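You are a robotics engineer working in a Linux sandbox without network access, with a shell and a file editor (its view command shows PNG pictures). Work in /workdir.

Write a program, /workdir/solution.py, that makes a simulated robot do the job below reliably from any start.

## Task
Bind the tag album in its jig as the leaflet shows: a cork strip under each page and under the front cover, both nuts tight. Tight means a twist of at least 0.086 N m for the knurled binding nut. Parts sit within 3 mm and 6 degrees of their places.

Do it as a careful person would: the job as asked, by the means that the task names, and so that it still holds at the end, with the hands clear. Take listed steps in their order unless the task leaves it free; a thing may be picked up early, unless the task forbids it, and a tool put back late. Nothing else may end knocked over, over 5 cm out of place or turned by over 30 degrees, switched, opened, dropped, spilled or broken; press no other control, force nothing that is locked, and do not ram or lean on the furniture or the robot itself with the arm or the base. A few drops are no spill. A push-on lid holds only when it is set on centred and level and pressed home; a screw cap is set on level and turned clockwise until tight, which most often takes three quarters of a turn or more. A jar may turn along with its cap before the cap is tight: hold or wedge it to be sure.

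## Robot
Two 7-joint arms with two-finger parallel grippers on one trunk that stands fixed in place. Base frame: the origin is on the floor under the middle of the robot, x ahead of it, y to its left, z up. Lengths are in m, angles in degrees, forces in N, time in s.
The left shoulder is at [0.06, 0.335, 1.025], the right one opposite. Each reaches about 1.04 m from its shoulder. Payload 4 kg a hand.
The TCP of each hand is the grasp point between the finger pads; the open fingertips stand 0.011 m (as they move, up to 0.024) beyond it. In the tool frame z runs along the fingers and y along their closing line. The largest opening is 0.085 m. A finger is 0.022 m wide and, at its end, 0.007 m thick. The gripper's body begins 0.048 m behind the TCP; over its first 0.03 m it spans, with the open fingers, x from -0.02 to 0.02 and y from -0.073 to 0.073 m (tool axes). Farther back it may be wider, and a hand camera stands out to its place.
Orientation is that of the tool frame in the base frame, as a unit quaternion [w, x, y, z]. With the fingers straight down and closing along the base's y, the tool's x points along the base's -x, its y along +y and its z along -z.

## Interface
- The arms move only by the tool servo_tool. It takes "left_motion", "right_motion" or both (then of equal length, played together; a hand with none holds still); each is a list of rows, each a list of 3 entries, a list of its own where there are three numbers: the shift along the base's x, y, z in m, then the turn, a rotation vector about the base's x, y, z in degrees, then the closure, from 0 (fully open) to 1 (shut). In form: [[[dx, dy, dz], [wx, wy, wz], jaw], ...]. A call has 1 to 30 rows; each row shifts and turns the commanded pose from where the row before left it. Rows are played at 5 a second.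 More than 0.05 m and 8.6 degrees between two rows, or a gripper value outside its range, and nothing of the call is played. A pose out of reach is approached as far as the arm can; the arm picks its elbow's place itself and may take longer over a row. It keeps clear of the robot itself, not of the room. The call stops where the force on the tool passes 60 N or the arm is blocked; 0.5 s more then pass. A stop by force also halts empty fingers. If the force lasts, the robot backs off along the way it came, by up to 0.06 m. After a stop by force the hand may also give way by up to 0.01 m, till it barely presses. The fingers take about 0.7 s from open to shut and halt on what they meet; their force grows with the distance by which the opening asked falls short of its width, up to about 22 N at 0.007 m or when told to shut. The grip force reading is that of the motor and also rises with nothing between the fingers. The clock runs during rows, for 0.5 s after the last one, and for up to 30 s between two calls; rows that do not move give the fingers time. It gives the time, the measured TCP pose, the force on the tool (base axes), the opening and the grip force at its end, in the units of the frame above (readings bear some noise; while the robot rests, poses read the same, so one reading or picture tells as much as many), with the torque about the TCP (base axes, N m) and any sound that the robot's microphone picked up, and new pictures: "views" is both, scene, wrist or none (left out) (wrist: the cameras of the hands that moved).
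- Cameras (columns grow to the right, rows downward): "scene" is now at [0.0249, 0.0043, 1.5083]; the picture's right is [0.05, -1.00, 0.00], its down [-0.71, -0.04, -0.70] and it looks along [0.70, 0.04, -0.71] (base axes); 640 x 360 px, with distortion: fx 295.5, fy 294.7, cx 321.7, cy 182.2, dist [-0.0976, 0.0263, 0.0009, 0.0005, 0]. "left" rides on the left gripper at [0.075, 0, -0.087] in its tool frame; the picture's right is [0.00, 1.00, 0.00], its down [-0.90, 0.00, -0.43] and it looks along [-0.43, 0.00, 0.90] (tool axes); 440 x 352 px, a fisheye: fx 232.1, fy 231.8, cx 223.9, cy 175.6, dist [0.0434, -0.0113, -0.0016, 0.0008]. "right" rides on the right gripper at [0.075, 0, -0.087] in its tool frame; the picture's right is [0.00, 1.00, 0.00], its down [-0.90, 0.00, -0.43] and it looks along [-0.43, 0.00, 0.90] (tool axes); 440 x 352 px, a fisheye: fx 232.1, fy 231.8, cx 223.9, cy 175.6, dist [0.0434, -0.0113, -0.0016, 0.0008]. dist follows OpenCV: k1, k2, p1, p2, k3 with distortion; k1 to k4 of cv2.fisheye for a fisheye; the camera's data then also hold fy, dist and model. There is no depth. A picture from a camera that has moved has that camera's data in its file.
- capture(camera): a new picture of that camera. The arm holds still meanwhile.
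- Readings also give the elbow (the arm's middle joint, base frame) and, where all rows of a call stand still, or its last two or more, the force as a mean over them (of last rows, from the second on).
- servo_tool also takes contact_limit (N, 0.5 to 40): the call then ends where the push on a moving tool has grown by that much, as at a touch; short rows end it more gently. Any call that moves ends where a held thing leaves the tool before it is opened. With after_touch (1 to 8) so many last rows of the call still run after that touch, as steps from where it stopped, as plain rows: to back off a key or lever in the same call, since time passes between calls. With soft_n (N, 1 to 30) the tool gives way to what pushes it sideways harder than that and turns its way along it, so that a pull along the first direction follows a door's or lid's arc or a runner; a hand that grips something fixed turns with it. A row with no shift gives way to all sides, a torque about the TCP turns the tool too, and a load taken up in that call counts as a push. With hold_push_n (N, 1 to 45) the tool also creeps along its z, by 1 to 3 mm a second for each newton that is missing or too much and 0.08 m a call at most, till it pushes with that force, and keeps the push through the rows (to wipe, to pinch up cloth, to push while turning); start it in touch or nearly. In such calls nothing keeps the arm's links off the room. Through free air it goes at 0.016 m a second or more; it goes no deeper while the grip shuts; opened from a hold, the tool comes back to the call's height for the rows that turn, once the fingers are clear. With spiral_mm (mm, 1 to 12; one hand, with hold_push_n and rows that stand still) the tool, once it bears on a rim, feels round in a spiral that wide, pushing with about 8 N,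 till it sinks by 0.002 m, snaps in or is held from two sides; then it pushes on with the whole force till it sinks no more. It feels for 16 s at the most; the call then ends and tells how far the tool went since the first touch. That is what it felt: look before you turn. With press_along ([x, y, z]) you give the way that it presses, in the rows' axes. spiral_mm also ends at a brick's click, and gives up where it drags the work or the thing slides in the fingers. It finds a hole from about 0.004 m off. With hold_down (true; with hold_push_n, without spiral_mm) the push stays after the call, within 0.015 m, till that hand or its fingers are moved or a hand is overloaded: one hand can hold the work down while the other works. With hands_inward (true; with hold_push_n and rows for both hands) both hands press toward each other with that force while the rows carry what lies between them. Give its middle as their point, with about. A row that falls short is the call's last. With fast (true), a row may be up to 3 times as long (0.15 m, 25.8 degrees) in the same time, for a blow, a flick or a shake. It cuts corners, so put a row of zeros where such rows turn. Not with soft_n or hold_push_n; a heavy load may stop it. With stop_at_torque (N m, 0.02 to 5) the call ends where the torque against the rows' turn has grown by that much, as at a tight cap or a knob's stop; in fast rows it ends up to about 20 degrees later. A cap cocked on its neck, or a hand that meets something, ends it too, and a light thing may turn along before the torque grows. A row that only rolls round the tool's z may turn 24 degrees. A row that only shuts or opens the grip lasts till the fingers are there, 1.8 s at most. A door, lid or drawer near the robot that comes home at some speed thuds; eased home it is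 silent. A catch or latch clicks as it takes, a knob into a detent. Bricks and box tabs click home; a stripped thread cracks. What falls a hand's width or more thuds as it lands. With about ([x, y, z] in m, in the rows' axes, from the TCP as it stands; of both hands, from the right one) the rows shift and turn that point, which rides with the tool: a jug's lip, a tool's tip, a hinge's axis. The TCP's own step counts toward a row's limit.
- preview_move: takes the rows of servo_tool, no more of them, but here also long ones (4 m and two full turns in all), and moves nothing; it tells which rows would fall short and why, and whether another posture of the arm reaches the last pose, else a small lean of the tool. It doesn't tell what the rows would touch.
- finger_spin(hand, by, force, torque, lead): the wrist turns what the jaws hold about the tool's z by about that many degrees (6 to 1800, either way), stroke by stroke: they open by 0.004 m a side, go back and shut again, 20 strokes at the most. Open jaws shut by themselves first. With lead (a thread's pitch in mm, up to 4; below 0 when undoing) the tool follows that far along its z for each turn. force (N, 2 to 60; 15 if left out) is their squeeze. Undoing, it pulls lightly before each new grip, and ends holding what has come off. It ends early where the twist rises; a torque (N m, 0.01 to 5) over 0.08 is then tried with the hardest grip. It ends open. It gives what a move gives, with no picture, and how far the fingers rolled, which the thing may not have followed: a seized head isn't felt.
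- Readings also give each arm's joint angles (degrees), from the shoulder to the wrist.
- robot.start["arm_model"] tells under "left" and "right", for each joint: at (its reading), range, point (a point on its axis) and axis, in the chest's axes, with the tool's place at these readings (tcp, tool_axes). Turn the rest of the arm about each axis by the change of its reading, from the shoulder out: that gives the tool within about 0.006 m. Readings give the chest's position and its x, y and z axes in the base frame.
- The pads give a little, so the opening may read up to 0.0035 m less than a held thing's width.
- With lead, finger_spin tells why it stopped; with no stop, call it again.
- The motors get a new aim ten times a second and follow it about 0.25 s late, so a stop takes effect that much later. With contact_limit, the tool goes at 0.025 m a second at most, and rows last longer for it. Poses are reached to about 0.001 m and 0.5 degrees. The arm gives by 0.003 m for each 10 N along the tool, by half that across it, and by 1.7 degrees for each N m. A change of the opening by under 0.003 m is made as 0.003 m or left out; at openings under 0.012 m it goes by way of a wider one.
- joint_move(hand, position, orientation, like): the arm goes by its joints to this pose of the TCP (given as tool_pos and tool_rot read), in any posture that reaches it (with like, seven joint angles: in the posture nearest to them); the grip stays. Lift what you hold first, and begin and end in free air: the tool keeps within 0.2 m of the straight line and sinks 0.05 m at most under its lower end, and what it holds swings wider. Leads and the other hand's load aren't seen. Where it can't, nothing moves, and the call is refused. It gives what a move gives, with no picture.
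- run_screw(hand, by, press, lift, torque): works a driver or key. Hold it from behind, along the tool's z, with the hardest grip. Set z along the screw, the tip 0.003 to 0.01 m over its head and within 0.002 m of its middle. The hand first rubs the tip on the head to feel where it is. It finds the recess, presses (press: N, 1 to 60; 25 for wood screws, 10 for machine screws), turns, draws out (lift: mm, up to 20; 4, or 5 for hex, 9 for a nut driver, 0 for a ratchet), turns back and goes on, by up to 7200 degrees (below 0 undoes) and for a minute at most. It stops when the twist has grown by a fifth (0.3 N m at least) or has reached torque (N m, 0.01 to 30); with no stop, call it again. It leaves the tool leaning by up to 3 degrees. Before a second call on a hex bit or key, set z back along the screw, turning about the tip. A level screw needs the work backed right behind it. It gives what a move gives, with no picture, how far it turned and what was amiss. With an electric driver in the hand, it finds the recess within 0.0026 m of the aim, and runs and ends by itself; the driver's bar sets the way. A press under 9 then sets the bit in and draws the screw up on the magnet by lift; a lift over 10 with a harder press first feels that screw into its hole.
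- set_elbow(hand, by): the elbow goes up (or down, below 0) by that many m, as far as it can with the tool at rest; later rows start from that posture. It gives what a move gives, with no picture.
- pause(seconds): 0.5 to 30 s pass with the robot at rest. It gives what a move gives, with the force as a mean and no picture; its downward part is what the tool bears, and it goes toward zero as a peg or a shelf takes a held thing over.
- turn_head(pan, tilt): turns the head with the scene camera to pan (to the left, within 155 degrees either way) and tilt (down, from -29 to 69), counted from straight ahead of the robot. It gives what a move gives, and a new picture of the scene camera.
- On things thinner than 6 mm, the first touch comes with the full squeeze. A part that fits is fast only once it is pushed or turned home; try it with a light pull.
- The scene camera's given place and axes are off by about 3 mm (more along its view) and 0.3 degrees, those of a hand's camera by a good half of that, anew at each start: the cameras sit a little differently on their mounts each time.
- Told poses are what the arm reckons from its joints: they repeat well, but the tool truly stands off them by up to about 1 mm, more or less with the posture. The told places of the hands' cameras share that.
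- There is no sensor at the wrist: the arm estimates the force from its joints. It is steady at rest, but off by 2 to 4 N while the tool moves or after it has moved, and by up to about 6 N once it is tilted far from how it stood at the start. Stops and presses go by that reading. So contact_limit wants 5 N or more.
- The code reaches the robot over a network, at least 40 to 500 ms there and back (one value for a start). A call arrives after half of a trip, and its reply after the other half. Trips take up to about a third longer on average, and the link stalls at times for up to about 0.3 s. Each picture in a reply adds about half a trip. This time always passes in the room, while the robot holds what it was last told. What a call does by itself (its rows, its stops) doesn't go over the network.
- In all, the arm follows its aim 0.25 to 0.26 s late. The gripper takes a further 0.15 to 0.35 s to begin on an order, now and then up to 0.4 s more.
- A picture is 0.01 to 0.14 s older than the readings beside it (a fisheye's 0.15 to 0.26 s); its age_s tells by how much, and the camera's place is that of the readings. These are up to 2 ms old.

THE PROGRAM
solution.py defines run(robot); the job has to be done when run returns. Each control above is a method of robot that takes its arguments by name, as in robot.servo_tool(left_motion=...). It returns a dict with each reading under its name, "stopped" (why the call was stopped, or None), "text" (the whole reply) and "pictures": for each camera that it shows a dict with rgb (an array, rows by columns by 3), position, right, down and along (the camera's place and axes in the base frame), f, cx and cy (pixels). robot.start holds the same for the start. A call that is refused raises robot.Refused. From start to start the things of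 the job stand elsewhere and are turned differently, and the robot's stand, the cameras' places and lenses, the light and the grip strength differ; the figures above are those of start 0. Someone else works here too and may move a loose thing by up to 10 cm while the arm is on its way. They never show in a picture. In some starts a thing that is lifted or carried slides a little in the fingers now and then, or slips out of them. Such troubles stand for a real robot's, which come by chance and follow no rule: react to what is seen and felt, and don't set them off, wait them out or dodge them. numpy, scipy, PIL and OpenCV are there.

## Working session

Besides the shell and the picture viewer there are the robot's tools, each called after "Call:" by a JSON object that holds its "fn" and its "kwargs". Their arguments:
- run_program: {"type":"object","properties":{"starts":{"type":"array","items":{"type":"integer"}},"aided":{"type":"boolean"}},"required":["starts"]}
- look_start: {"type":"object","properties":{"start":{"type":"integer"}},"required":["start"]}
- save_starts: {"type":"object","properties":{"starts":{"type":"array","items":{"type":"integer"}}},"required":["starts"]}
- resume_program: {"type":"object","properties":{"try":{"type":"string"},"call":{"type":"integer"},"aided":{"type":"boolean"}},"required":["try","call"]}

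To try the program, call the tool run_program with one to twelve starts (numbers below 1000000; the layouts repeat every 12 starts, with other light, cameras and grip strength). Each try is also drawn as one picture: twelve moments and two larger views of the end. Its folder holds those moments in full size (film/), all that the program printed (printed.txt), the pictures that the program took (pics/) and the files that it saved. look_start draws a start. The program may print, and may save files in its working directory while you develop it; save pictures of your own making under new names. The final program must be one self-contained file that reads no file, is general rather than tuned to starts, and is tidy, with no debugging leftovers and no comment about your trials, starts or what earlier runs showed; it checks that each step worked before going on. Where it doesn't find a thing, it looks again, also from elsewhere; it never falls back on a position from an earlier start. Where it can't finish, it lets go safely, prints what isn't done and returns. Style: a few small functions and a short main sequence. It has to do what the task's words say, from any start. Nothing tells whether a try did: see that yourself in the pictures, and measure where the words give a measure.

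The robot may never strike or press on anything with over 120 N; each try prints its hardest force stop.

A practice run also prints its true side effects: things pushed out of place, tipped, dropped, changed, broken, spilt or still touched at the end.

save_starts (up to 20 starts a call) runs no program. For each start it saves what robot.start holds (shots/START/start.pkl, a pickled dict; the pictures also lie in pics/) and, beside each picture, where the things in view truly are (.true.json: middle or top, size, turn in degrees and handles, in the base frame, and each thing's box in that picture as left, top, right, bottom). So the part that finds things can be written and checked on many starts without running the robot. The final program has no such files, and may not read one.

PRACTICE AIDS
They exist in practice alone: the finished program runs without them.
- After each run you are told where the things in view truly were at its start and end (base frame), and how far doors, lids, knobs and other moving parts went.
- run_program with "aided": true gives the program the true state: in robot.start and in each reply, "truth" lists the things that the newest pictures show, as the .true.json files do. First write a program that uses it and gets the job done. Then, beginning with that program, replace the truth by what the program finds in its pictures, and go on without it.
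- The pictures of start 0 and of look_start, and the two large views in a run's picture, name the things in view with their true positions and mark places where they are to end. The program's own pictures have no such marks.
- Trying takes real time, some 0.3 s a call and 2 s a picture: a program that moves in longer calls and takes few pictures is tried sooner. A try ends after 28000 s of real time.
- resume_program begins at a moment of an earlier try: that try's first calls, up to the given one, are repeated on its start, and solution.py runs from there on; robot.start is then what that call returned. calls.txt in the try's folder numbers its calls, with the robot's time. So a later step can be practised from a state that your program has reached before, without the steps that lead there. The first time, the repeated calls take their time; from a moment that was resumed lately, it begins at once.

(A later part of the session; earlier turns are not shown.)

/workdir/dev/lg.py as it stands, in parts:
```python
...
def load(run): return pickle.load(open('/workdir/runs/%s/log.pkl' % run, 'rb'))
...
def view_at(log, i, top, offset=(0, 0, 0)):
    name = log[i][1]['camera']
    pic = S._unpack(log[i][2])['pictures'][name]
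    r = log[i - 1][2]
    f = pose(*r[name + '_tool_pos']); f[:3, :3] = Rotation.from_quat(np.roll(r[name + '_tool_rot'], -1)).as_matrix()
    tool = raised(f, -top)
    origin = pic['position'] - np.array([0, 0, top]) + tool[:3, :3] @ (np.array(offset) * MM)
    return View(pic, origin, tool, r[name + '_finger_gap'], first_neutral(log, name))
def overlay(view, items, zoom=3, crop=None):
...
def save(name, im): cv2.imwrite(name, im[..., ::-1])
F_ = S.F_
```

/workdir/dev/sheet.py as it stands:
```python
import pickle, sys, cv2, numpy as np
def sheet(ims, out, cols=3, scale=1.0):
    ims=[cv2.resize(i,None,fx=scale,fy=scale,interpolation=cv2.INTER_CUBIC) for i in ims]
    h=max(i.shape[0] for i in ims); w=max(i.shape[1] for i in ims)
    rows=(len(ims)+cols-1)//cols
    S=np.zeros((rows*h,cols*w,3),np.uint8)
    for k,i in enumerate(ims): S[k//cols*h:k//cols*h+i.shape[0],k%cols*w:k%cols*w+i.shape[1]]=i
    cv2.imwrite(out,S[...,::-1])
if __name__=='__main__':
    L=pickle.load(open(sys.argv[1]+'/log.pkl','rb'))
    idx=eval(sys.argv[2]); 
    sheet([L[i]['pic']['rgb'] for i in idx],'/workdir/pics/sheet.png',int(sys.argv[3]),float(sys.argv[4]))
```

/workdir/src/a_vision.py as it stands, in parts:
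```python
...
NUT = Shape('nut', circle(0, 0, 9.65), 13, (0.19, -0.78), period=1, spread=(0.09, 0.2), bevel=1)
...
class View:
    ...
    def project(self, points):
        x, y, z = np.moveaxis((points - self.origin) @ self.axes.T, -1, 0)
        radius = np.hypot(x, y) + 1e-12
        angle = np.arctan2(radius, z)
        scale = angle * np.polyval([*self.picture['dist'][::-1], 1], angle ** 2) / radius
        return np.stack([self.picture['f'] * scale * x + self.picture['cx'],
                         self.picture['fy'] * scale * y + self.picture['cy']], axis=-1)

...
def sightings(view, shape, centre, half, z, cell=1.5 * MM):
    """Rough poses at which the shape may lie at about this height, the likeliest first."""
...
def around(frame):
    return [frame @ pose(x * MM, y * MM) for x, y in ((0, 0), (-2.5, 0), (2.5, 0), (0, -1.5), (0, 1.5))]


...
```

Call:
{"fn": "run_program", "kwargs": {"starts": [12,13,14,15], "aided": true}}

```text
start 12: the program ran to its end; ended at 991 s after 546 calls; force stops 0; side effects: none; picture: runs/012_start12/film.png
truly, at the start (base frame, m): cork strip middle [0.734, -0.166, 0.812], turned -3.0 degrees; green page middle [0.715, 0.359, 0.814], turned 175.0 degrees; cork strip middle [0.731, -0.211, 0.812], turned -3.0 degrees; pink page middle [0.699, 0.19, 0.814], turned 175.0 degrees; cork strip middle [0.728, -0.256, 0.812], turned -3.0 degrees; brown front cover middle [0.707, 0.275, 0.811], turned 175.0 degrees; knurled binding nut middle [0.633, 0.112, 0.806], turned -16.0 degrees; knurled binding nut middle [0.64, 0.043, 0.806], turned -64.0 degrees
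truly, at the end (base frame, m): cork strip middle [0.744, 0.0, 0.839], turned 90.0 degrees; green page middle [0.724, 0.009, 0.829], turned -90.0 degrees; cork strip middle [0.744, -0.001, 0.831], turned 90.0 degrees; pink page middle [0.724, 0.009, 0.837], turned -90.0 degrees; cork strip middle [0.744, -0.001, 0.823], turned 90.0 degrees; brown front cover middle [0.724, 0.009, 0.843], turned -90.0 degrees; knurled binding nut middle [0.743, 0.039, 0.851], turned -141.0 degrees; knurled binding nut middle [0.661, -0.216, 0.806], turned 93.0 degrees; page rest middle [0.707, 0.275, 0.805], turned -95.0 degrees; strip rest middle [0.731, -0.211, 0.805], turned -93.0 degrees; blue back cover middle [0.723, 0.009, 0.835], turned -90.0 degrees; binding jig middle [0.723, 0.009, 0.811], turned -90.0 degrees; sheet of pink paper middle [0.47, -0.63, 0.76], its own corners [[0.366, -0.555, 0.76], [0.374, -0.715, 0.76], [0.574, -0.705, 0.76], [0.566, -0.545, 0.76]], 100% lying open; middle left small parts cabinet drawer middle [0.825, -0.604, 0.897], slid to 0.0 (shut 0.0, open 0.125); top left small parts cabinet drawer middle [0.825, -0.604, 0.994], slid to 0.0 (shut 0.0, open 0.125); album leaflet middle [0.89, 0.047, 0.94], turned -90.0 degrees
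truly, parts that move: middle left small parts cabinet drawer slides from 0 (shut) to 125 (open) mm: 0 at the start, 0 to 0 on the way, 0 at the end; top left small parts cabinet drawer slides from 0 (shut) to 125 (open) mm: 0 at the start, 0 to 0 on the way, 0 at the end; bottom left small parts cabinet drawer slides from 0 (shut) to 125 (open) mm: 0 at the start, 0 to 0 on the way, 0 at the end; right low cupboard door turns from 0 (shut) to 108 (open) degrees: 0 at the start, 0 to 0 on the way, 0 at the end; left low cupboard door turns from 0 (shut) to 108 (open) degrees: 0 at the start, 0 to 0 on the way, 0 at the end
Trouble: the nut is not where it was.
Trouble: the left hand did not arrive: stopped in row 4 (left hand): the held thing left the tool; the commanded pose is now the measured one.
Trouble: the nut has shifted in the fingers.
Trouble: the right hand did not arrive: stopped in row 3 (right hand): the held thing left the tool; the commanded pose is now the measured one.
Trouble: the nut is not where it was.
Trouble: the nut is not where it was.
Trouble: the nut is not where it was.
Not done: tightening the right nut; tightening the left nut.

start 13: the program ran to its end; ended at 930 s after 501 calls; force stops 0; side effects: none; picture: runs/012_start13/film.png
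truly, at the start (base frame, m): cork strip middle [0.669, -0.138, 0.812], turned 26.0 degrees; green page middle [0.656, 0.379, 0.814], turned -180.0 degrees; cork strip middle [0.689, -0.178, 0.812], turned 26.0 degrees; pink page middle [0.657, 0.209, 0.814], turned -180.0 degrees; cork strip middle [0.708, -0.219, 0.812], turned 26.0 degrees; brown front cover middle [0.657, 0.294, 0.811], turned -180.0 degrees; knurled binding nut middle [0.639, 0.026, 0.806], turned 30.0 degrees; knurled binding nut middle [0.65, 0.084, 0.806], turned -114.0 degrees; blue back cover middle [0.725, 0.01, 0.835], turned -90.0 degrees; page rest middle [0.657, 0.294, 0.805], turned -90.0 degrees; binding jig middle [0.725, 0.01, 0.811], turned -90.0 degrees
truly, at the end (base frame, m): cork strip middle [0.746, 0.0, 0.823], turned 90.0 degrees; green page middle [0.727, 0.011, 0.829], turned -91.0 degrees; cork strip middle [0.747, 0.001, 0.831], turned 90.0 degrees; pink page middle [0.727, 0.011, 0.837], turned -90.0 degrees; cork strip middle [0.747, 0.001, 0.839], turned 90.0 degrees; brown front cover middle [0.727, 0.011, 0.843], turned -90.0 degrees; knurled binding nut middle [0.747, 0.041, 0.851], turned -86.0 degrees; knurled binding nut middle [0.737, 0.116, 0.806], turned -112.0 degrees; page rest middle [0.657, 0.294, 0.805], turned -90.0 degrees; strip rest middle [0.689, -0.178, 0.805], turned -64.0 degrees; blue back cover middle [0.727, 0.011, 0.835], turned -90.0 degrees; binding jig middle [0.726, 0.011, 0.811], turned -90.0 degrees; sheet of pink paper middle [0.47, -0.63, 0.76], its own corners [[0.366, -0.555, 0.76], [0.374, -0.715, 0.76], [0.574, -0.705, 0.76], [0.566, -0.545, 0.76]], 100% lying open; album leaflet middle [0.879, 0.053, 0.94], turned -86.0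 degrees; middle left small parts cabinet drawer middle [0.825, -0.605, 0.897], slid to 0.0 (shut 0.0, open 0.125); top left small parts cabinet drawer middle [0.825, -0.605, 0.994], slid to 0.0 (shut 0.0, open 0.125)
truly, parts that move: middle left small parts cabinet drawer slides from 0 (shut) to 125 (open) mm: 0 at the start, 0 to 0 on the way, 0 at the end; top left small parts cabinet drawer slides from 0 (shut) to 125 (open) mm: 0 at the start, 0 to 0 on the way, 0 at the end; bottom left small parts cabinet drawer slides from 0 (shut) to 125 (open) mm: 0 at the start, 0 to 0 on the way, 0 at the end; right low cupboard door turns from 0 (shut) to 108 (open) degrees: 0 at the start, 0 to 0 on the way, 0 at the end; left low cupboard door turns from 0 (shut) to 108 (open) degrees: 0 at the start, 0 to 0 on the way, 0 at the end
Trouble: the nut is not where it was.
Trouble: the right hand did not arrive: it fell short.
Trouble: the right hand did not arrive: it fell short.
Trouble: the right hand did not arrive: it fell short.
Not done: tightening the right nut; tightening the left nut.

start 14: the program ran to its end; ended at 1146 s after 527 calls; force stops 0; side effects: none; picture: runs/012_start14/film.png
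truly, at the start (base frame, m): cork strip middle [0.664, -0.132, 0.812], turned 13.0 degrees; green page middle [0.706, 0.376, 0.814], turned 172.0 degrees; cork strip middle [0.674, -0.176, 0.812], turned 13.0 degrees; pink page middle [0.682, 0.208, 0.814], turned 172.0 degrees; cork strip middle [0.685, -0.219, 0.812], turned 13.0 degrees; brown front cover middle [0.694, 0.292, 0.811], turned 172.0 degrees; knurled binding nut middle [0.636, -0.062, 0.806], turned -64.0 degrees; knurled binding nut middle [0.656, 0.031, 0.806], turned -81.0 degrees; strip rest middle [0.674, -0.176, 0.805], turned -77.0 degrees
truly, at the end (base frame, m): cork strip middle [0.743, 0.002, 0.823], turned 90.0 degrees; green page middle [0.723, 0.012, 0.829], turned -90.0 degrees; cork strip middle [0.743, 0.002, 0.831], turned 90.0 degrees; pink page middle [0.723, 0.012, 0.837], turned -91.0 degrees; cork strip middle [0.743, 0.002, 0.839], turned 90.0 degrees; brown front cover middle [0.722, 0.012, 0.843], turned -90.0 degrees; knurled binding nut middle [0.743, 0.042, 0.851], turned 156.0 degrees; knurled binding nut middle [0.743, -0.038, 0.851], turned -86.0 degrees; page rest middle [0.694, 0.292, 0.805], turned -98.0 degrees; strip rest middle [0.674, -0.176, 0.805], turned -77.0 degrees; blue back cover middle [0.723, 0.012, 0.835], turned -90.0 degrees; binding jig middle [0.722, 0.012, 0.811], turned -91.0 degrees; sheet of pink paper middle [0.47, -0.63, 0.76], its own corners [[0.366, -0.555, 0.76], [0.374, -0.715, 0.76], [0.574, -0.705, 0.76], [0.566, -0.545, 0.76]], 100% lying open; middle left small parts cabinet drawer middle [0.825, -0.605, 0.897], slid to 0.0 (shut 0.0, open 0.125); top left small parts cabinet drawer middle [0.825, -0.605, 0.994], slid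 to 0.0 (shut 0.0, open 0.125); album leaflet middle [0.874, 0.019, 0.94], turned -91.0 degrees
truly, parts that move: middle left small parts cabinet drawer slides from 0 (shut) to 125 (open) mm: 0 at the start, 0 to 0 on the way, 0 at the end; top left small parts cabinet drawer slides from 0 (shut) to 125 (open) mm: 0 at the start, 0 to 0 on the way, 0 at the end; bottom left small parts cabinet drawer slides from 0 (shut) to 125 (open) mm: 0 at the start, 0 to 0 on the way, 0 at the end; right low cupboard door turns from 0 (shut) to 108 (open) degrees: 0 at the start, 0 to 0 on the way, 0 at the end; left low cupboard door turns from 0 (shut) to 108 (open) degrees: 0 at the start, 0 to 0 on the way, 0 at the end
The album is bound and both nuts are tight.

start 15: the program ran to its end; ended at 221 s after 121 calls; force stops 0; side effects: none; picture: runs/012_start15/film.png
truly, at the start (base frame, m): cork strip middle [0.723, -0.129, 0.812], turned 8.0 degrees; green page middle [0.75, 0.336, 0.814], turned 169.0 degrees; cork strip middle [0.729, -0.174, 0.812], turned 8.0 degrees; pink page middle [0.717, 0.169, 0.814], turned 169.0 degrees; cork strip middle [0.735, -0.218, 0.812], turned 8.0 degrees; brown front cover middle [0.734, 0.253, 0.811], turned 169.0 degrees; knurled binding nut middle [0.7, 0.037, 0.806], turned -109.0 degrees; knurled binding nut middle [0.664, -0.037, 0.806], turned -74.0 degrees
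truly, at the end (base frame, m): cork strip middle [0.723, -0.129, 0.812], turned 8.0 degrees; green page middle [0.75, 0.336, 0.814], turned 169.0 degrees; cork strip middle [0.729, -0.174, 0.812], turned 8.0 degrees; pink page middle [0.717, 0.169, 0.814], turned 169.0 degrees; cork strip middle [0.735, -0.218, 0.812], turned 8.0 degrees; brown front cover middle [0.734, 0.253, 0.811], turned 169.0 degrees; knurled binding nut middle [0.7, 0.037, 0.806], turned -109.0 degrees; knurled binding nut middle [0.664, -0.037, 0.806], turned -74.0 degrees; page rest middle [0.734, 0.253, 0.805], turned -101.0 degrees; strip rest middle [0.729, -0.174, 0.805], turned -82.0 degrees; sheet of pink paper middle [0.52, -0.63, 0.76], its own corners [[0.416, -0.555, 0.76], [0.424, -0.715, 0.76], [0.624, -0.705, 0.76], [0.616, -0.545, 0.76]], 100% lying open; blue back cover middle [0.775, 0.01, 0.835], turned -90.0 degrees; binding jig middle [0.775, 0.01, 0.811], turned -90.0 degrees; album leaflet middle [0.943, 0.087, 0.94], turned -90.0 degrees; middle left small parts cabinet drawer middle [0.875, -0.605, 0.897], slid to 0.0 (shut 0.0, open 0.125); top left small parts cabinet drawer middle [0.875, -0.605, 0.994], slid to 0.0 (shut 0.0, open 0.125)
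truly, parts that move: middle left small parts cabinet drawer slides from 0 (shut) to 125 (open) mm: 0 at the start, 0 to 0 on the way, 0 at the end; top left small parts cabinet drawer slides from 0 (shut) to 125 (open) mm: 0 at the start, 0 to 0 on the way, 0 at the end; right low cupboard door turns from 0 (shut) to 108 (open) degrees: 0 at the start, 0 to 0 on the way, 0 at the end; left low cupboard door turns from 0 (shut) to 108 (open) degrees: 0 at the start, 0 to 0 on the way, 0 at the end; bottom left small parts cabinet drawer slides from 0 (shut) to 125 (open) mm: 0 at the start, 0 to 0 on the way, 0 at the end
Trouble: the nut is not where it was.
Trouble: the nut is not where it was.
Trouble: the nut is not where it was.
Trouble: the nut is not where it was.
Not done: drawing the jig near; tuning the left camera; tuning the right camera; adding a cork strip; adding a green page; adding a cork strip; adding a pink page; adding a cork strip; adding a front cover; tightening the left nut; tightening the right nut; tightening the left nut.
```

```bash
cd /workdir; cut -c1-200 runs/012_start12/trace.txt | grep -v "feel \(left\|right\) False"
```

```text
#19 31s survey jig [723.9 9.7 0.0 y-89.98 t0.00] fro[705 273 9 y174] gre[713 359 8 y174] nut[632 111 0 y0] nut[639 42 0 y0] cor[734 -214 6 y176] cor[737 -169 5 y176] cor[730 -258 7 y176] pin[697 190 7
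#19 31s attempt STEP look_around [] True
#23 47s feel right True off [0.40 0.00 -11.18 | -0.23 0.00 0.23] F [-0.6, 1.0, 0.0]
#25 50s feel right True off [0.20 0.10 -10.98 | -0.23 0.00 0.23] F [-1.2, 0.7, -0.3]
#26 52s touch right -0.32 at [664.0 -100.0 0.0 y180.00 t0.00]
#26 52s attempt STEP feel_top ['right'] True
#32 63s feel left True off [-0.50 -0.10 -10.88 | 0.23 0.11 -0.34] F [-0.6, -0.7, 1.6]
#34 66s feel left True off [-0.60 -0.10 -10.78 | 0.23 0.11 -0.34] F [1.6, 0.4, 2.9]
#35 67s touch left -0.52 at [706.0 118.0 0.0 y180.00 t0.00]
#35 67s attempt STEP feel_top ['left'] True
#35 67s choose_spot [641.9 -2.3 0.0 y-90.00 t0.00]
#41 76s TROUBLE the nut is not where it was
#46 82s let_go 
#60 101s survey jig [723.9 9.7 0.0 y-89.98 t0.00] fro[705 273 9 y174] gre[714 359 8 y174] nut[631 111 0 y0] nut[639 42 0 y0] cor[734 -214 7 y176] cor[736 -168 8 y176] cor[730 -258 7 y176] pin[697 190 
#64 114s close_in nut [644.0 41.6 0.0 y0.00 t0.00] true 640 43 0 y-64 t0 tool [644.0 41.6 26.4 y-165.00 t0.00]
#67 118s clasp gap 0.0196
#74 128s set_down [640.0 -116.0 0.0 y0.00 t0.00]
#79 136s on_posts back cover q0.97 [724.6 10.2 17.7 y-89.99 t0.02] true 725 10 17 y-90 t0
#90 156s on_posts back cover q0.73 [639.4 0.4 15.5 y-89.14 t0.05] true 647 -1 17 y-89 t0
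#90 156s attempt STEP draw_jig_near [] True
#94 160s on_posts back cover q0.70 [639.5 0.2 15.7 y-89.24 t0.04] true 647 -1 17 y-89 t0
#98 167s on_posts back cover q0.71 [639.0 -2.5 18.5 y-89.35 t0.06] true 647 -1 17 y-89 t0
#98 167s tune_camera left top 0.8006 offset [1.34 0.25 0.1 ] jig [639.2 -1.2 0.0 y-89.30 t0.00] true 647 -1 17 y-89 t0
#98 167s attempt STEP new ['left'] True
#103 175s on_posts back cover q0.99 [646.2 -3.8 14.0 y-89.18 t0.26] true 647 -1 17 y-89 t0
#107 183s on_posts back cover q0.98 [649.2 -0.1 14.2 y-89.19 t0.45] true 647 -1 17 y-89 t0
#107 183s tune_camera right top 0.8008 offset [-1.79 -1.52 -2.87] jig [647.7 -1.9 0.0 y-89.18 t0.00] true 647 -1 17 y-89 t0
#107 183s attempt STEP new ['right'] True
#111 186s on_posts cork strip q0.86 None 
#111 186s on_posts back cover q0.98 [647.5 -1.8 17.2 y-89.29 t0.03] true 647 -1 17 y-89 t0
#116 193s close_in cork strip [728.5 -256.8 10.0 y176.59 t0.00] true 728 -256 10 y-3 t0 tool [728.5 -256.8 34.2 y176.59 t0.00]
#119 198s clasp gap 0.0152
#124 205s see_held q0.91 [668.2 -15.2 66.3 y-89.49 t0.50] hand [-3.00 0.59 25.60 | 0.01 -0.20 0.14] true 668 -14 68 y90 t0
#128 209s see_held q0.92 [667.3 -11.5 48.6 y-88.97 t0.90] hand [-2.51 0.12 25.06 | -0.02 0.55 0.10] true 667 -10 49 y91 t1
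#132 214s see_held q0.87 [667.7 -11.8 38.4 y-89.40 t0.63] hand [-2.57 0.01 24.68 | 0.08 1.11 0.05] true 668 -10 39 y91 t1
#139 222s on_posts cork strip q0.95 [667.9 -11.8 19.3 y-89.38 t0.01] true 668 -11 20 y91 t0
#139 222s attempt STEP add_layer ['cork strip'] True
#144 231s on_posts green page q0.95 None 
#144 231s on_posts back cover q0.97 [646.5 -1.0 18.4 y-89.40 t0.04] true 647 -1 17 y-89 t0
#144 231s on_posts cork strip q0.89 [666.8 -11.7 19.9 y-89.41 t0.00] true 668 -11 20 y91 t0
#149 238s close_in green page [714.5 358.9 10.0 y174.55 t0.00] true 715 359 10 y175 t0 tool [714.5 358.9 27.3 y174.55 t0.00]
#152 242s clasp gap 0.0560
#157 249s see_held q0.91 [645.6 -1.5 68.6 y-89.70 t0.24] hand [-0.35 -0.62 16.73 | -0.32 0.11 0.03] true 647 -1 68 y-90 t0
#161 254s see_held q0.91 [646.5 -0.7 48.1 y-89.35 t0.31] hand [-0.25 -0.68 16.84 | -0.67 -0.08 0.00] true 648 0 47 y-89 t0
#163 257s feel left True off [-0.26 0.66 -5.28 | 0.06 0.00 -0.21] F [1.8, 0.5, 1.5]
#165 259s see_held q0.92 [646.8 -0.8 43.5 y-89.30 t0.10] hand [-0.75 -1.06 16.77 | -0.77 -0.17 0.11] true 648 0 43 y-89 t0
#169 263s see_held q0.88 [647.4 -1.1 37.9 y-89.33 t0.27] hand [-0.23 -0.65 16.95 | -0.84 -0.20 0.14] true 649 0 37 y-89 t0
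#176 272s on_posts green page q0.96 [646.7 -1.1 26.3 y-89.32 t0.03] true 648 -1 25 y-89 t0
#176 272s attempt STEP add_layer ['green page'] True
#181 281s on_posts cork strip q0.70 None 
#181 281s on_posts green page q0.98 [648.1 -1.8 25.0 y-89.21 t0.02] true 648 -1 25 y-89 t0
#186 288s close_in cork strip [731.1 -211.9 10.0 y176.59 t0.00] true 731 -211 10 y-3 t0 tool [731.1 -211.9 34.2 y176.59 t0.00]
#189 293s clasp gap 0.0152
#194 299s see_held q0.90 [668.6 -12.7 67.2 y-89.21 t0.44] hand [-1.58 0.40 25.31 | 0.02 0.41 0.19] true 668 -11 68 y91 t1
#198 304s see_held q0.88 [668.3 -11.0 48.5 y-89.19 t0.31] hand [-1.39 0.09 24.62 | -0.15 0.52 0.16] true 668 -10 49 y91 t1
#202 309s see_held q0.77 [668.2 -11.2 38.8 y-89.23 t0.42] hand [-1.01 0.27 24.22 | -0.03 0.74 0.12] true 668 -10 39 y91 t1
#209 316s on_posts cork strip q0.92 [668.0 -11.6 27.1 y-89.21 t0.02] true 668 -11 28 y91 t0
#209 316s attempt STEP add_layer ['cork strip'] True
#214 325s on_posts pink page q0.94 None 
#214 325s on_posts green page q0.94 [646.8 -1.2 26.4 y-89.33 t0.02] true 648 -1 25 y-89 t0
#214 325s on_posts cork strip q0.91 [666.8 -11.4 28.4 y-89.26 t0.00] true 668 -11 28 y91 t0
#219 333s close_in pink page [698.6 189.6 10.0 y174.63 t0.00] true 699 190 10 y175 t0 tool [698.6 189.6 27.3 y174.63 t0.00]
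#222 339s clasp gap 0.0560
#227 346s see_held q0.92 [646.6 -1.6 68.0 y-89.34 t0.56] hand [-0.14 -0.49 17.12 | -0.18 -0.26 -0.02] true 648 -1 67 y-89 t1
#231 350s see_held q0.89 [646.6 -1.3 47.7 y-89.37 t0.16] hand [0.06 -0.80 17.31 | -0.56 -0.26 0.02] true 648 -1 47 y-89 t0
   #233 servo_tool: stopped in row 6 (left hand): the held thing left the tool; the commanded pose is now the measured one
#233 353s feel left True off [0.19 -0.29 -0.70 | -0.16 -0.01 0.08] F [0.8, -1.1, 1.4]
#235 354s see_held q0.96 [647.0 -1.3 34.0 y-89.40 t0.28] hand [-0.02 -0.21 22.47 | -0.65 -0.12 0.04] true 648 -1 33 y-89 t0
#242 361s on_posts pink page q0.98 [646.6 -1.4 33.9 y-89.43 t0.04] true 648 -1 33 y-89 t0
#242 361s attempt STEP add_layer ['pink page'] True
#247 371s on_posts cork strip q0.73 None 
#247 371s on_posts pink page q0.98 [648.2 -1.9 33.2 y-89.24 t0.07] true 648 -1 33 y-89 t0
#252 377s close_in cork strip [733.8 -167.1 10.0 y176.65 t0.00] true 734 -166 10 y-3 t0 tool [733.8 -167.1 34.2 y176.65 t0.00]
#255 382s clasp gap 0.0149
#260 388s see_held q0.93 [669.1 -13.1 66.6 y-89.50 t0.50] hand [-2.03 0.17 26.11 | 0.11 0.10 0.15] true 669 -11 68 y91 t1
#264 393s see_held q0.93 [668.4 -11.4 47.9 y-88.96 t0.25] hand [-1.63 0.17 25.88 | -0.04 0.49 0.09] true 668 -10 49 y91 t1
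#268 397s see_held q0.82 [668.7 -11.5 38.4 y-89.01 t0.54] hand [-1.89 0.52 26.02 | -0.13 0.19 -0.02] true 668 -10 39 y91 t1
#275 405s on_posts cork strip q0.91 [668.5 -11.0 35.1 y-89.11 t0.00] true 668 -10 36 y91 t1
#275 405s attempt STEP add_layer ['cork strip'] True
#280 414s on_posts front cover q0.86 None 
#280 414s on_posts pink page q0.93 [646.7 -1.2 34.8 y-89.15 t0.08] true 648 -1 33 y-89 t1
#280 414s on_posts cork strip q0.93 [667.0 -10.4 36.4 y-89.24 t0.01] true 668 -10 36 y91 t1
#285 422s close_in front cover [706.5 274.2 10.0 y174.69 t0.00] true 707 275 10 y175 t0 tool [706.5 274.2 27.3 y174.69 t0.00]
#288 428s clasp gap 0.0560
#293 435s see_held q0.93 [645.7 -1.1 68.1 y-89.73 t0.56] hand [0.60 -0.63 16.77 | 0.55 -0.11 0.13] true 647 -1 67 y-90 t0
#297 440s see_held q0.94 [646.7 -1.2 48.0 y-89.24 t0.17] hand [0.27 -0.69 16.61 | 0.69 -0.16 0.21] true 648 -1 47 y-89 t0
#301 444s see_held q0.94 [646.5 -0.9 41.8 y-89.29 t0.29] hand [0.44 -0.56 16.74 | 0.33 -0.25 0.26] true 648 0 41 y-89 t0
#303 447s feel left True off [0.37 -0.54 -1.66 | -0.16 -0.25 0.10] F [-0.6, 0.9, 1.4]
#305 448s see_held q0.91 [646.6 -1.0 42.1 y-89.30 t0.42] hand [0.11 -0.44 16.94 | 0.27 -0.18 0.27] true 648 0 41 y-89 t0
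#309 452s see_held q0.89 [647.3 -1.0 41.9 y-89.25 t0.26] hand [0.49 -0.61 16.77 | 0.36 -0.16 0.15] true 648 -1 41 y-89 t0
#313 456s see_held q0.92 [646.3 -1.7 41.7 y-89.22 t0.53] hand [0.09 -0.52 17.15 | 0.09 -0.35 0.20] true 647 -1 41 y-89 t0
#317 462s see_held q0.90 [646.5 -1.9 41.9 y-89.32 t0.24] hand [0.35 -0.70 16.79 | -0.11 -0.38 0.29] true 648 -1 41 y-89 t0
#321 466s see_held q0.91 [646.9 -0.6 41.9 y-89.30 t0.10] hand [0.31 -0.42 16.93 | 0.07 -0.42 0.19] true 648 0 41 y-89 t0
#327 473s on_posts front cover q0.95 [646.9 -0.7 41.7 y-89.12 t0.09] true 648 0 41 y-89 t1
#327 473s attempt STEP add_layer ['front cover'] True
#331 481s on_posts front cover q0.96 [647.6 -1.0 42.0 y-89.16 t0.15] true 648 0 41 y-89 t1
#336 488s close_in nut [632.3 111.6 0.0 y0.00 t0.00] true 633 112 0 y-16 t0 tool [632.3 111.6 26.4 y-180.00 t0.00]
#339 492s clasp gap 0.0192
   #342 servo_tool: stopped in row 4 (left hand): the held thing left the tool; the commanded pose is now the measured one
#342 496s TROUBLE the left hand did not arrive: stopped in row 4 (left hand): the held thing left the tool; the commanded pose is now the measured one
#346 500s let_go 
#359 516s survey jig [647.6 -1.0 0.0 y-89.16 t0.00] nut[637 -117 0 y0] nut[642 112 0 y0]
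#363 525s on_posts front cover q0.97 [647.7 -1.0 42.0 y-89.18 t0.09] true 648 0 41 y-89 t1
#368 532s close_in nut [640.7 112.6 0.0 y0.00 t0.00] true 642 113 0 y-17 t0 tool [640.7 112.6 26.4 y165.00 t0.00]
#371 536s clasp gap 0.0200
#376 543s TROUBLE the nut has shifted in the fingers
#382 553s set_down [640.7 112.6 0.0 y0.00 t0.00]
#387 558s let_go 
#399 572s survey jig [647.7 -1.0 0.0 y-89.18 t0.00] nut[641 112 0 y0] nut[637 -118 0 y0]
#402 581s on_posts front cover q0.98 [647.6 -0.9 41.7 y-89.16 t0.08] true 648 0 41 y-89 t1
#407 588s close_in nut [640.1 112.7 0.0 y0.00 t0.00] true 641 113 0 y-17 t0 tool [640.1 112.7 26.4 y165.00 t0.00]
#410 592s clasp gap 0.0200
#415 599s on_posts front cover q0.93 [647.5 -0.8 42.0 y-89.17 t0.07] true 648 0 41 y-89 t1
#417 603s feel left True off [-0.66 0.16 -3.90 | -0.16 -0.00 -0.14] F [2.1, -1.1, 2.1]
#417 603s start_nut q0.93 tool [666.9 30.1 74.8 y90.97 t0.16] post [667.1 29.4 0.0 y-89.17 t0.00]
   #418 finger_spin: fingers rolled: 720.0
#418 661s spin 720 False tool [666.1 29.0 72.9 y90.97 t0.70]
   #420 finger_spin: fingers rolled: 820.0
#420 723s spin 1800 False tool [666.5 29.0 70.3 y-9.40 t0.36]
   #421 finger_spin: fingers rolled: 630.0 / stopped: the twist at the wrist rose to the torque asked for
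#421 788s spin 720 True tool [666.5 29.5 68.9 y117.07 t1.24]
   #422 finger_spin: fingers rolled: 2.0 / stopped: the twist at the wrist rose to the torque asked for
#422 800s spin 180 True tool [666.6 30.3 68.8 y110.77 t1.15]
#427 809s feel left True off [0.41 0.11 -11.50 | 0.16 0.03 -0.00] F [1.1, 0.0, 1.0]
#429 812s feel left True off [0.15 0.23 -11.30 | 0.19 -0.13 -0.00] F [1.1, 1.1, 1.0]
#430 813s touch left 57.00 at [666.7 30.1 57.0 y110.77 t0.00]
#430 813s attempt STEP fasten [0] True
#435 822s on_posts front cover q0.91 [648.3 -2.2 40.7 y-89.14 t0.12] true 648 -1 41 y-89 t0
#440 828s close_in nut [637.4 -117.9 0.0 y0.00 t0.00] true 637 -117 0 y-62 t0 tool [637.4 -117.9 26.4 y-165.00 t0.00]
#443 833s clasp gap 0.0192
   #445 servo_tool: stopped in row 3 (right hand): the held thing left the tool; the commanded pose is now the measured one
#445 835s TROUBLE the right hand did not arrive: stopped in row 3 (right hand): the held thing left the tool; the commanded pose is now the measured one
#449 840s let_go 
#463 859s survey jig [648.3 -2.2 0.0 y-89.14 t0.00] nut[671 24 0 y0] nut[641 -124 0 y0] nut[671 43 0 y0]
#466 867s on_posts front cover q0.93 [648.3 -2.4 40.5 y-89.16 t0.08] true 648 -1 41 y-89 t0
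#471 873s TROUBLE the nut is not where it was
#476 879s let_go 
#489 898s survey jig [648.3 -2.4 0.0 y-89.16 t0.00] nut[678 17 0 y0] nut[661 -217 0 y0] nut[679 48 0 y0]
#492 906s on_posts front cover q0.93 [648.2 -2.2 40.5 y-89.14 t0.07] true 648 -1 41 y-89 t0
#497 913s TROUBLE the nut is not where it was
#502 920s let_go 
#516 937s survey jig [648.2 -2.2 0.0 y-89.14 t0.00] nut[670 24 0 y0] nut[661 -216 0 y0] cor[672 -25 10 y90]
#519 945s on_posts front cover q0.93 [648.3 -2.2 40.7 y-89.13 t0.06] true 648 -1 41 y-89 t0
#524 951s TROUBLE the nut is not where it was
#529 957s let_go 
#529 957s attempt STEP fasten [1] False
#533 965s on_posts front cover q0.92 [647.7 -1.8 41.4 y-89.19 t0.09] true 648 -1 41 y-89 t0
#544 985s on_posts front cover q0.93 [723.2 8.3 41.3 y-90.04 t0.04] true 724 9 41 y-90 t0
#544 985s attempt STEP put_jig_back [] True
```

```bash
cd /workdir && cut -c1-200 runs/012_start15/trace.txt | grep -v "feel \(left\|right\) False" | head -30
```

```text
#19 36s survey jig [774.6 11.0 0.0 y-89.72 t0.00] fro[732 253 9 y168] gre[748 337 9 y168] nut[662 -37 0 y0] nut[699 37 0 y0] cor[721 -130 8 y7] cor[730 -174 4 y8] cor[736 -218 5 y7] pin[715 170 9 y168
#19 36s attempt STEP look_around [] True
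#23 52s feel right True off [-0.00 0.40 -10.07 | 0.11 -0.00 -0.00] F [-0.9, -1.6, 1.7]
#25 56s feel right True off [0.50 0.40 -10.37 | 0.11 -0.00 -0.00] F [-1.2, -2.0, 2.0]
#26 57s touch right -0.93 at [712.0 -78.0 0.0 y180.00 t0.00]
#26 57s attempt STEP feel_top ['right'] True
#32 69s feel left True off [-0.30 -0.10 -12.57 | 0.23 -0.00 0.34] F [0.5, 0.5, 0.5]
#34 72s feel left True off [-0.30 0.20 -12.47 | 0.34 -0.00 -0.00] F [0.7, 0.4, 1.0]
#35 73s touch left 1.17 at [712.0 100.0 0.0 y180.00 t0.00]
#35 73s attempt STEP feel_top ['left'] True
#35 73s choose_spot [664.6 -9.0 0.0 y-90.00 t0.00]
#41 84s TROUBLE the nut is not where it was
#46 91s let_go 
#60 112s survey jig [774.6 11.0 0.0 y-89.72 t0.00] fro[732 253 9 y168] gre[748 337 8 y168] nut[662 -36 0 y0] nut[699 37 0 y0] cor[722 -128 8 y8] cor[735 -218 5 y7] cor[729 -173 6 y7] pin[715 170 7 y16
#64 123s TROUBLE the nut is not where it was
#69 130s let_go 
#83 149s survey jig [774.6 11.0 0.0 y-89.72 t0.00] fro[732 254 6 y168] gre[748 337 8 y168] nut[662 -35 0 y0] nut[699 38 0 y0] cor[729 -174 5 y7] cor[736 -218 6 y7] cor[723 -129 5 y7] pin[716 170 7 y16
#87 162s TROUBLE the nut is not where it was
#92 168s let_go 
#106 189s survey jig [774.6 11.0 0.0 y-89.72 t0.00] fro[732 253 9 y168] gre[748 337 8 y168] nut[663 -36 0 y0] nut[699 38 0 y0] cor[722 -130 5 y7] cor[735 -219 5 y7] cor[729 -173 6 y7] pin[715 170 8 y1
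#110 202s TROUBLE the nut is not where it was
#115 208s let_go 
#115 208s attempt STEP draw_jig_near [] False
#119 216s on_posts back cover q0.86 [775.7 11.7 16.8 y-89.82 t0.05] true 775 10 17 y-90 t0
#119 216s attempt STEP put_jig_back [] True
```

```bash
cd /workdir && for s in 13 14; do echo == $s; cut -c1-220 runs/012_start$s/trace.txt | grep  "TROUBLE\|survey\|tune_cam\|STEP\|spin\|start_nut\|close_in nut\|touch\|stopped\|heard" | grep -v "finger_spin\|STEP new\|STEP feel\|STEP look"; done
```

```text
== 13
#19 34s survey jig [727.2 10.1 0.0 y-90.17 t0.00] fro[658 294 10 y-179] gre[658 379 8 y-179] nut[642 26 0 y0] nut[652 83 0 y0] cor[672 -138 7 y26] cor[710 -217 6 y25] cor[690 -177 5 y25] pin[658 210 8 y-179]
#26 54s touch right -2.42 at [660.0 -86.0 0.0 y180.00 t0.00]
#35 70s touch left -1.72 at [668.0 120.0 0.0 y180.00 t0.00]
#41 78s close_in nut [640.6 28.4 0.0 y0.00 t0.00] true 639 26 0 y30 t0 tool [640.6 28.4 26.4 y-150.00 t0.00]
#57 102s close_in nut [651.5 82.5 0.0 y0.00 t0.00] true 650 84 0 y-114 t0 tool [651.5 82.5 26.4 y150.00 t0.00]
#82 141s attempt STEP draw_jig_near [] True
#90 152s tune_camera left top 0.8012 offset [-1.84 -0.32  0.82] jig [646.2 -3.4 0.0 y-89.66 t0.00] true 646 -3 17 y-90 t0
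#99 168s tune_camera right top 0.8005 offset [-2.55  1.13  1.17] jig [646.2 -2.9 0.0 y-89.73 t0.00] true 646 -3 17 y-90 t0
#135 212s attempt STEP add_layer ['cork strip'] True
#188 284s attempt STEP add_layer ['green page'] True
#249 362s attempt STEP add_layer ['cork strip'] True
#282 408s attempt STEP add_layer ['pink page'] True
#327 466s attempt STEP add_layer ['cork strip'] True
#363 516s attempt STEP add_layer ['front cover'] True
#372 530s close_in nut [608.6 111.0 0.0 y0.00 t0.00] true 609 111 0 y30 t0 tool [608.6 111.0 26.4 y165.00 t0.00]
#382 548s start_nut q0.93 tool [666.4 26.5 75.1 y90.08 t0.26] post [665.9 26.8 0.0 y-90.08 t0.00]
#383 607s spin 720 False tool [665.7 27.4 74.9 y89.68 t0.36]
#385 668s spin 1800 False tool [665.8 26.0 70.7 y-9.98 t0.83]
#386 733s spin 720 True tool [665.9 27.2 71.0 y115.16 t1.38]
#387 745s spin 180 True tool [666.8 27.4 71.2 y109.62 t1.38]
#395 758s touch left 57.30 at [666.6 27.4 57.0 y109.62 t0.00]
#395 758s attempt STEP fasten [0] True
#406 777s TROUBLE the nut is not where it was
#424 799s survey jig [646.8 -3.0 0.0 y-89.86 t0.00] nut[737 116 0 y0] nut[671 22 0 y0] nut[669 41 0 y0]
#430 814s TROUBLE the right hand did not arrive: it fell short
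#434 819s TROUBLE the right hand did not arrive: it fell short
#448 837s survey jig [646.7 -2.9 0.0 y-89.92 t0.00] nut[738 117 0 y0] nut[678 15 0 y0] nut[677 48 0 y0]
#454 852s TROUBLE the right hand did not arrive: it fell short
#458 857s TROUBLE the right hand did not arrive: it fell short
#473 877s survey jig [646.8 -3.1 0.0 y-89.92 t0.00] nut[738 116 0 y0] nut[672 21 0 y0] nut[670 40 0 y0]
#479 892s TROUBLE the right hand did not arrive: it fell short
#483 896s TROUBLE the right hand did not arrive: it fell short
#483 896s attempt STEP fasten [1] False
#499 925s attempt STEP put_jig_back [] True
== 14
#19 35s survey jig [722.7 11.5 0.0 y-90.21 t0.00] fro[691 293 8 y171] gre[703 378 8 y171] nut[633 -60 0 y0] nut[653 32 0 y0] cor[661 -130 8 y13] cor[685 -218 7 y13] cor[674 -175 5 y13] pin[680 210 8 y171]
#26 54s touch right -0.86 at [614.0 -96.0 0.0 y180.00 t0.00]
#35 71s touch left -2.16 at [662.0 122.0 0.0 y180.00 t0.00]
#41 80s close_in nut [635.8 -62.0 0.0 y0.00 t0.00] true 636 -62 0 y-64 t0 tool [635.8 -62.0 26.4 y-150.00 t0.00]
#57 104s close_in nut [653.1 33.3 0.0 y0.00 t0.00] true 656 31 0 y-81 t0 tool [653.1 33.3 26.4 y150.00 t0.00]
#82 141s attempt STEP draw_jig_near [] True
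#90 153s tune_camera left top 0.7999 offset [1.47 1.11 2.34] jig [645.9 -10.3 0.0 y-89.83 t0.00] true 647 -10 17 y-90 t0
#99 170s tune_camera right top 0.8012 offset [ 0.07  0.6  -1.3 ] jig [646.6 -11.3 0.0 y-89.71 t0.00] true 647 -10 17 y-90 t0
#151 233s attempt STEP add_layer ['cork strip'] True
#192 291s attempt STEP add_layer ['green page'] True
#245 361s attempt STEP add_layer ['cork strip'] True
#290 422s attempt STEP add_layer ['pink page'] True
#367 518s attempt STEP add_layer ['cork strip'] True
#411 576s attempt STEP add_layer ['front cover'] True
#420 590s close_in nut [605.1 110.5 0.0 y0.00 t0.00] true 606 110 0 y-73 t0 tool [605.1 110.5 26.4 y165.00 t0.00]
#430 606s start_nut q0.93 tool [666.6 21.0 74.5 y89.60 t0.11] post [666.4 20.7 0.0 y-90.40 t0.00]
#431 664s spin 720 False tool [666.4 20.6 73.6 y89.03 t0.11]
#433 725s spin 1800 False tool [665.0 19.9 70.4 y-11.14 t0.11]
#434 790s spin 720 True tool [666.0 19.2 70.3 y100.14 t0.70]
#435 801s spin 180 True tool [666.1 19.4 70.2 y93.89 t0.46]
#443 814s touch left 57.20 at [666.1 19.3 57.0 y93.89 t0.00]
#443 814s attempt STEP fasten [0] True
#454 833s close_in nut [653.8 121.0 0.0 y0.00 t0.00] true 655 121 0 y-80 t0 tool [653.8 121.0 26.4 y165.00 t0.00]
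#470 856s close_in nut [610.8 111.1 0.0 y0.00 t0.00] true 611 112 0 y-80 t0 tool [610.8 111.1 26.4 y-135.00 t0.00]
#480 871s start_nut q0.90 tool [667.6 -61.9 75.1 y-89.19 t0.26] post [666.9 -61.5 0.0 y-89.25 t0.00]
#481 921s spin 720 False tool [666.3 -59.5 73.9 y90.16 t0.80]
#483 981s spin 1800 False tool [666.8 -60.9 70.5 y29.80 t0.65]
#484 1046s spin 720 True tool [666.0 -59.3 69.5 y112.74 t1.04]
#485 1057s spin 180 True tool [666.1 -59.4 70.3 y108.55 t1.03]
#493 1070s touch right 57.40 at [666.0 -59.5 57.0 y108.55 t0.00]
#493 1070s attempt STEP fasten [1] True
#501 1094s spin 1800 True tool [665.9 20.6 71.4 y83.68 t0.26]
#502 1106s spin 180 True tool [666.0 20.6 71.5 y79.29 t0.26]
#510 1118s touch left 57.40 at [666.1 20.5 57.0 y79.29 t0.00]
#510 1118s attempt STEP fasten [0] True
#525 1141s attempt STEP put_jig_back [] True
```

```bash
cd /workdir/dev && cat > t7.py <<'EOF'
from lg import *
from sheet import sheet
ims = []
for run, i, top, xy in (('012_start12', 41, .8008, (0.640, 0.043)), ('012_start12', 64, .8008, (0.640, 0.043)), ('012_start15', 41, .8008, (0.664, -0.037)), ('012_start15', 64, .8008, (0.664, -0.037))):
    log = load(run); v = view_at(log, i, top)
    g = sightings(v, NUT, np.array(xy), (0.02, 0.02), 0)
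    items = []
    for x in g:
        for s in around(x)[:1]:
            f, q = S._fit(v, NUT, s, (5, 5, 0.3, 0.1, 0.1, 1)); print(run, i, F_(s), F_(f), '%.2f' % q); items.append((NUT, f, (255, 0, 0)))
            f, q = S._fit(v, NUT, s, (5, 5, 5, 0.1, 0.1, 1)); print(run, i, F_(s), F_(f), '%.2f' % q); items.append((NUT, f, (0, 0, 255)))
    u, w = v.project(np.array([*xy, 0.007])).astype(int)
    ims.append(overlay(v, items, 4, (u - 45, w - 45, u + 45, w + 45)))
    ims.append(overlay(v, [], 4, (u - 45, w - 45, u + 45, w + 45)))
save('/workdir/pics/nut.png', np.vstack([np.hstack(ims[:4]), np.hstack(ims[4:])]))
EOF
python3 t7.py
```

```text
012_start12 41 [646.9 42.4 0.0 y-0.00 t0.00] [645.0 41.5 -0.0 y0.00 t0.00] 0.58
012_start12 41 [646.9 42.4 0.0 y-0.00 t0.00] [642.1 40.7 -4.4 y0.00 t0.00] 1.00
012_start12 64 [646.9 42.4 0.0 y-0.00 t0.00] [644.1 41.6 -0.0 y0.00 t0.00] 0.71
012_start12 64 [646.9 42.4 0.0 y-0.00 t0.00] [642.2 40.9 -3.8 y0.00 t0.00] 0.97
012_start15 41 [667.9 -33.1 0.0 y-0.00 t0.00] [667.4 -34.9 0.0 y-0.00 t0.00] 0.42
012_start15 41 [667.9 -33.1 0.0 y-0.00 t0.00] [668.3 -34.7 1.8 y-0.00 t0.00] 0.60
012_start15 64 [667.9 -33.1 0.0 y-0.00 t0.00] [667.6 -34.3 0.0 y-0.00 t0.00] 0.56
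012_start15 64 [667.9 -33.1 0.0 y-0.00 t0.00] [668.4 -33.5 2.5 y-0.00 t0.00] 0.48
```

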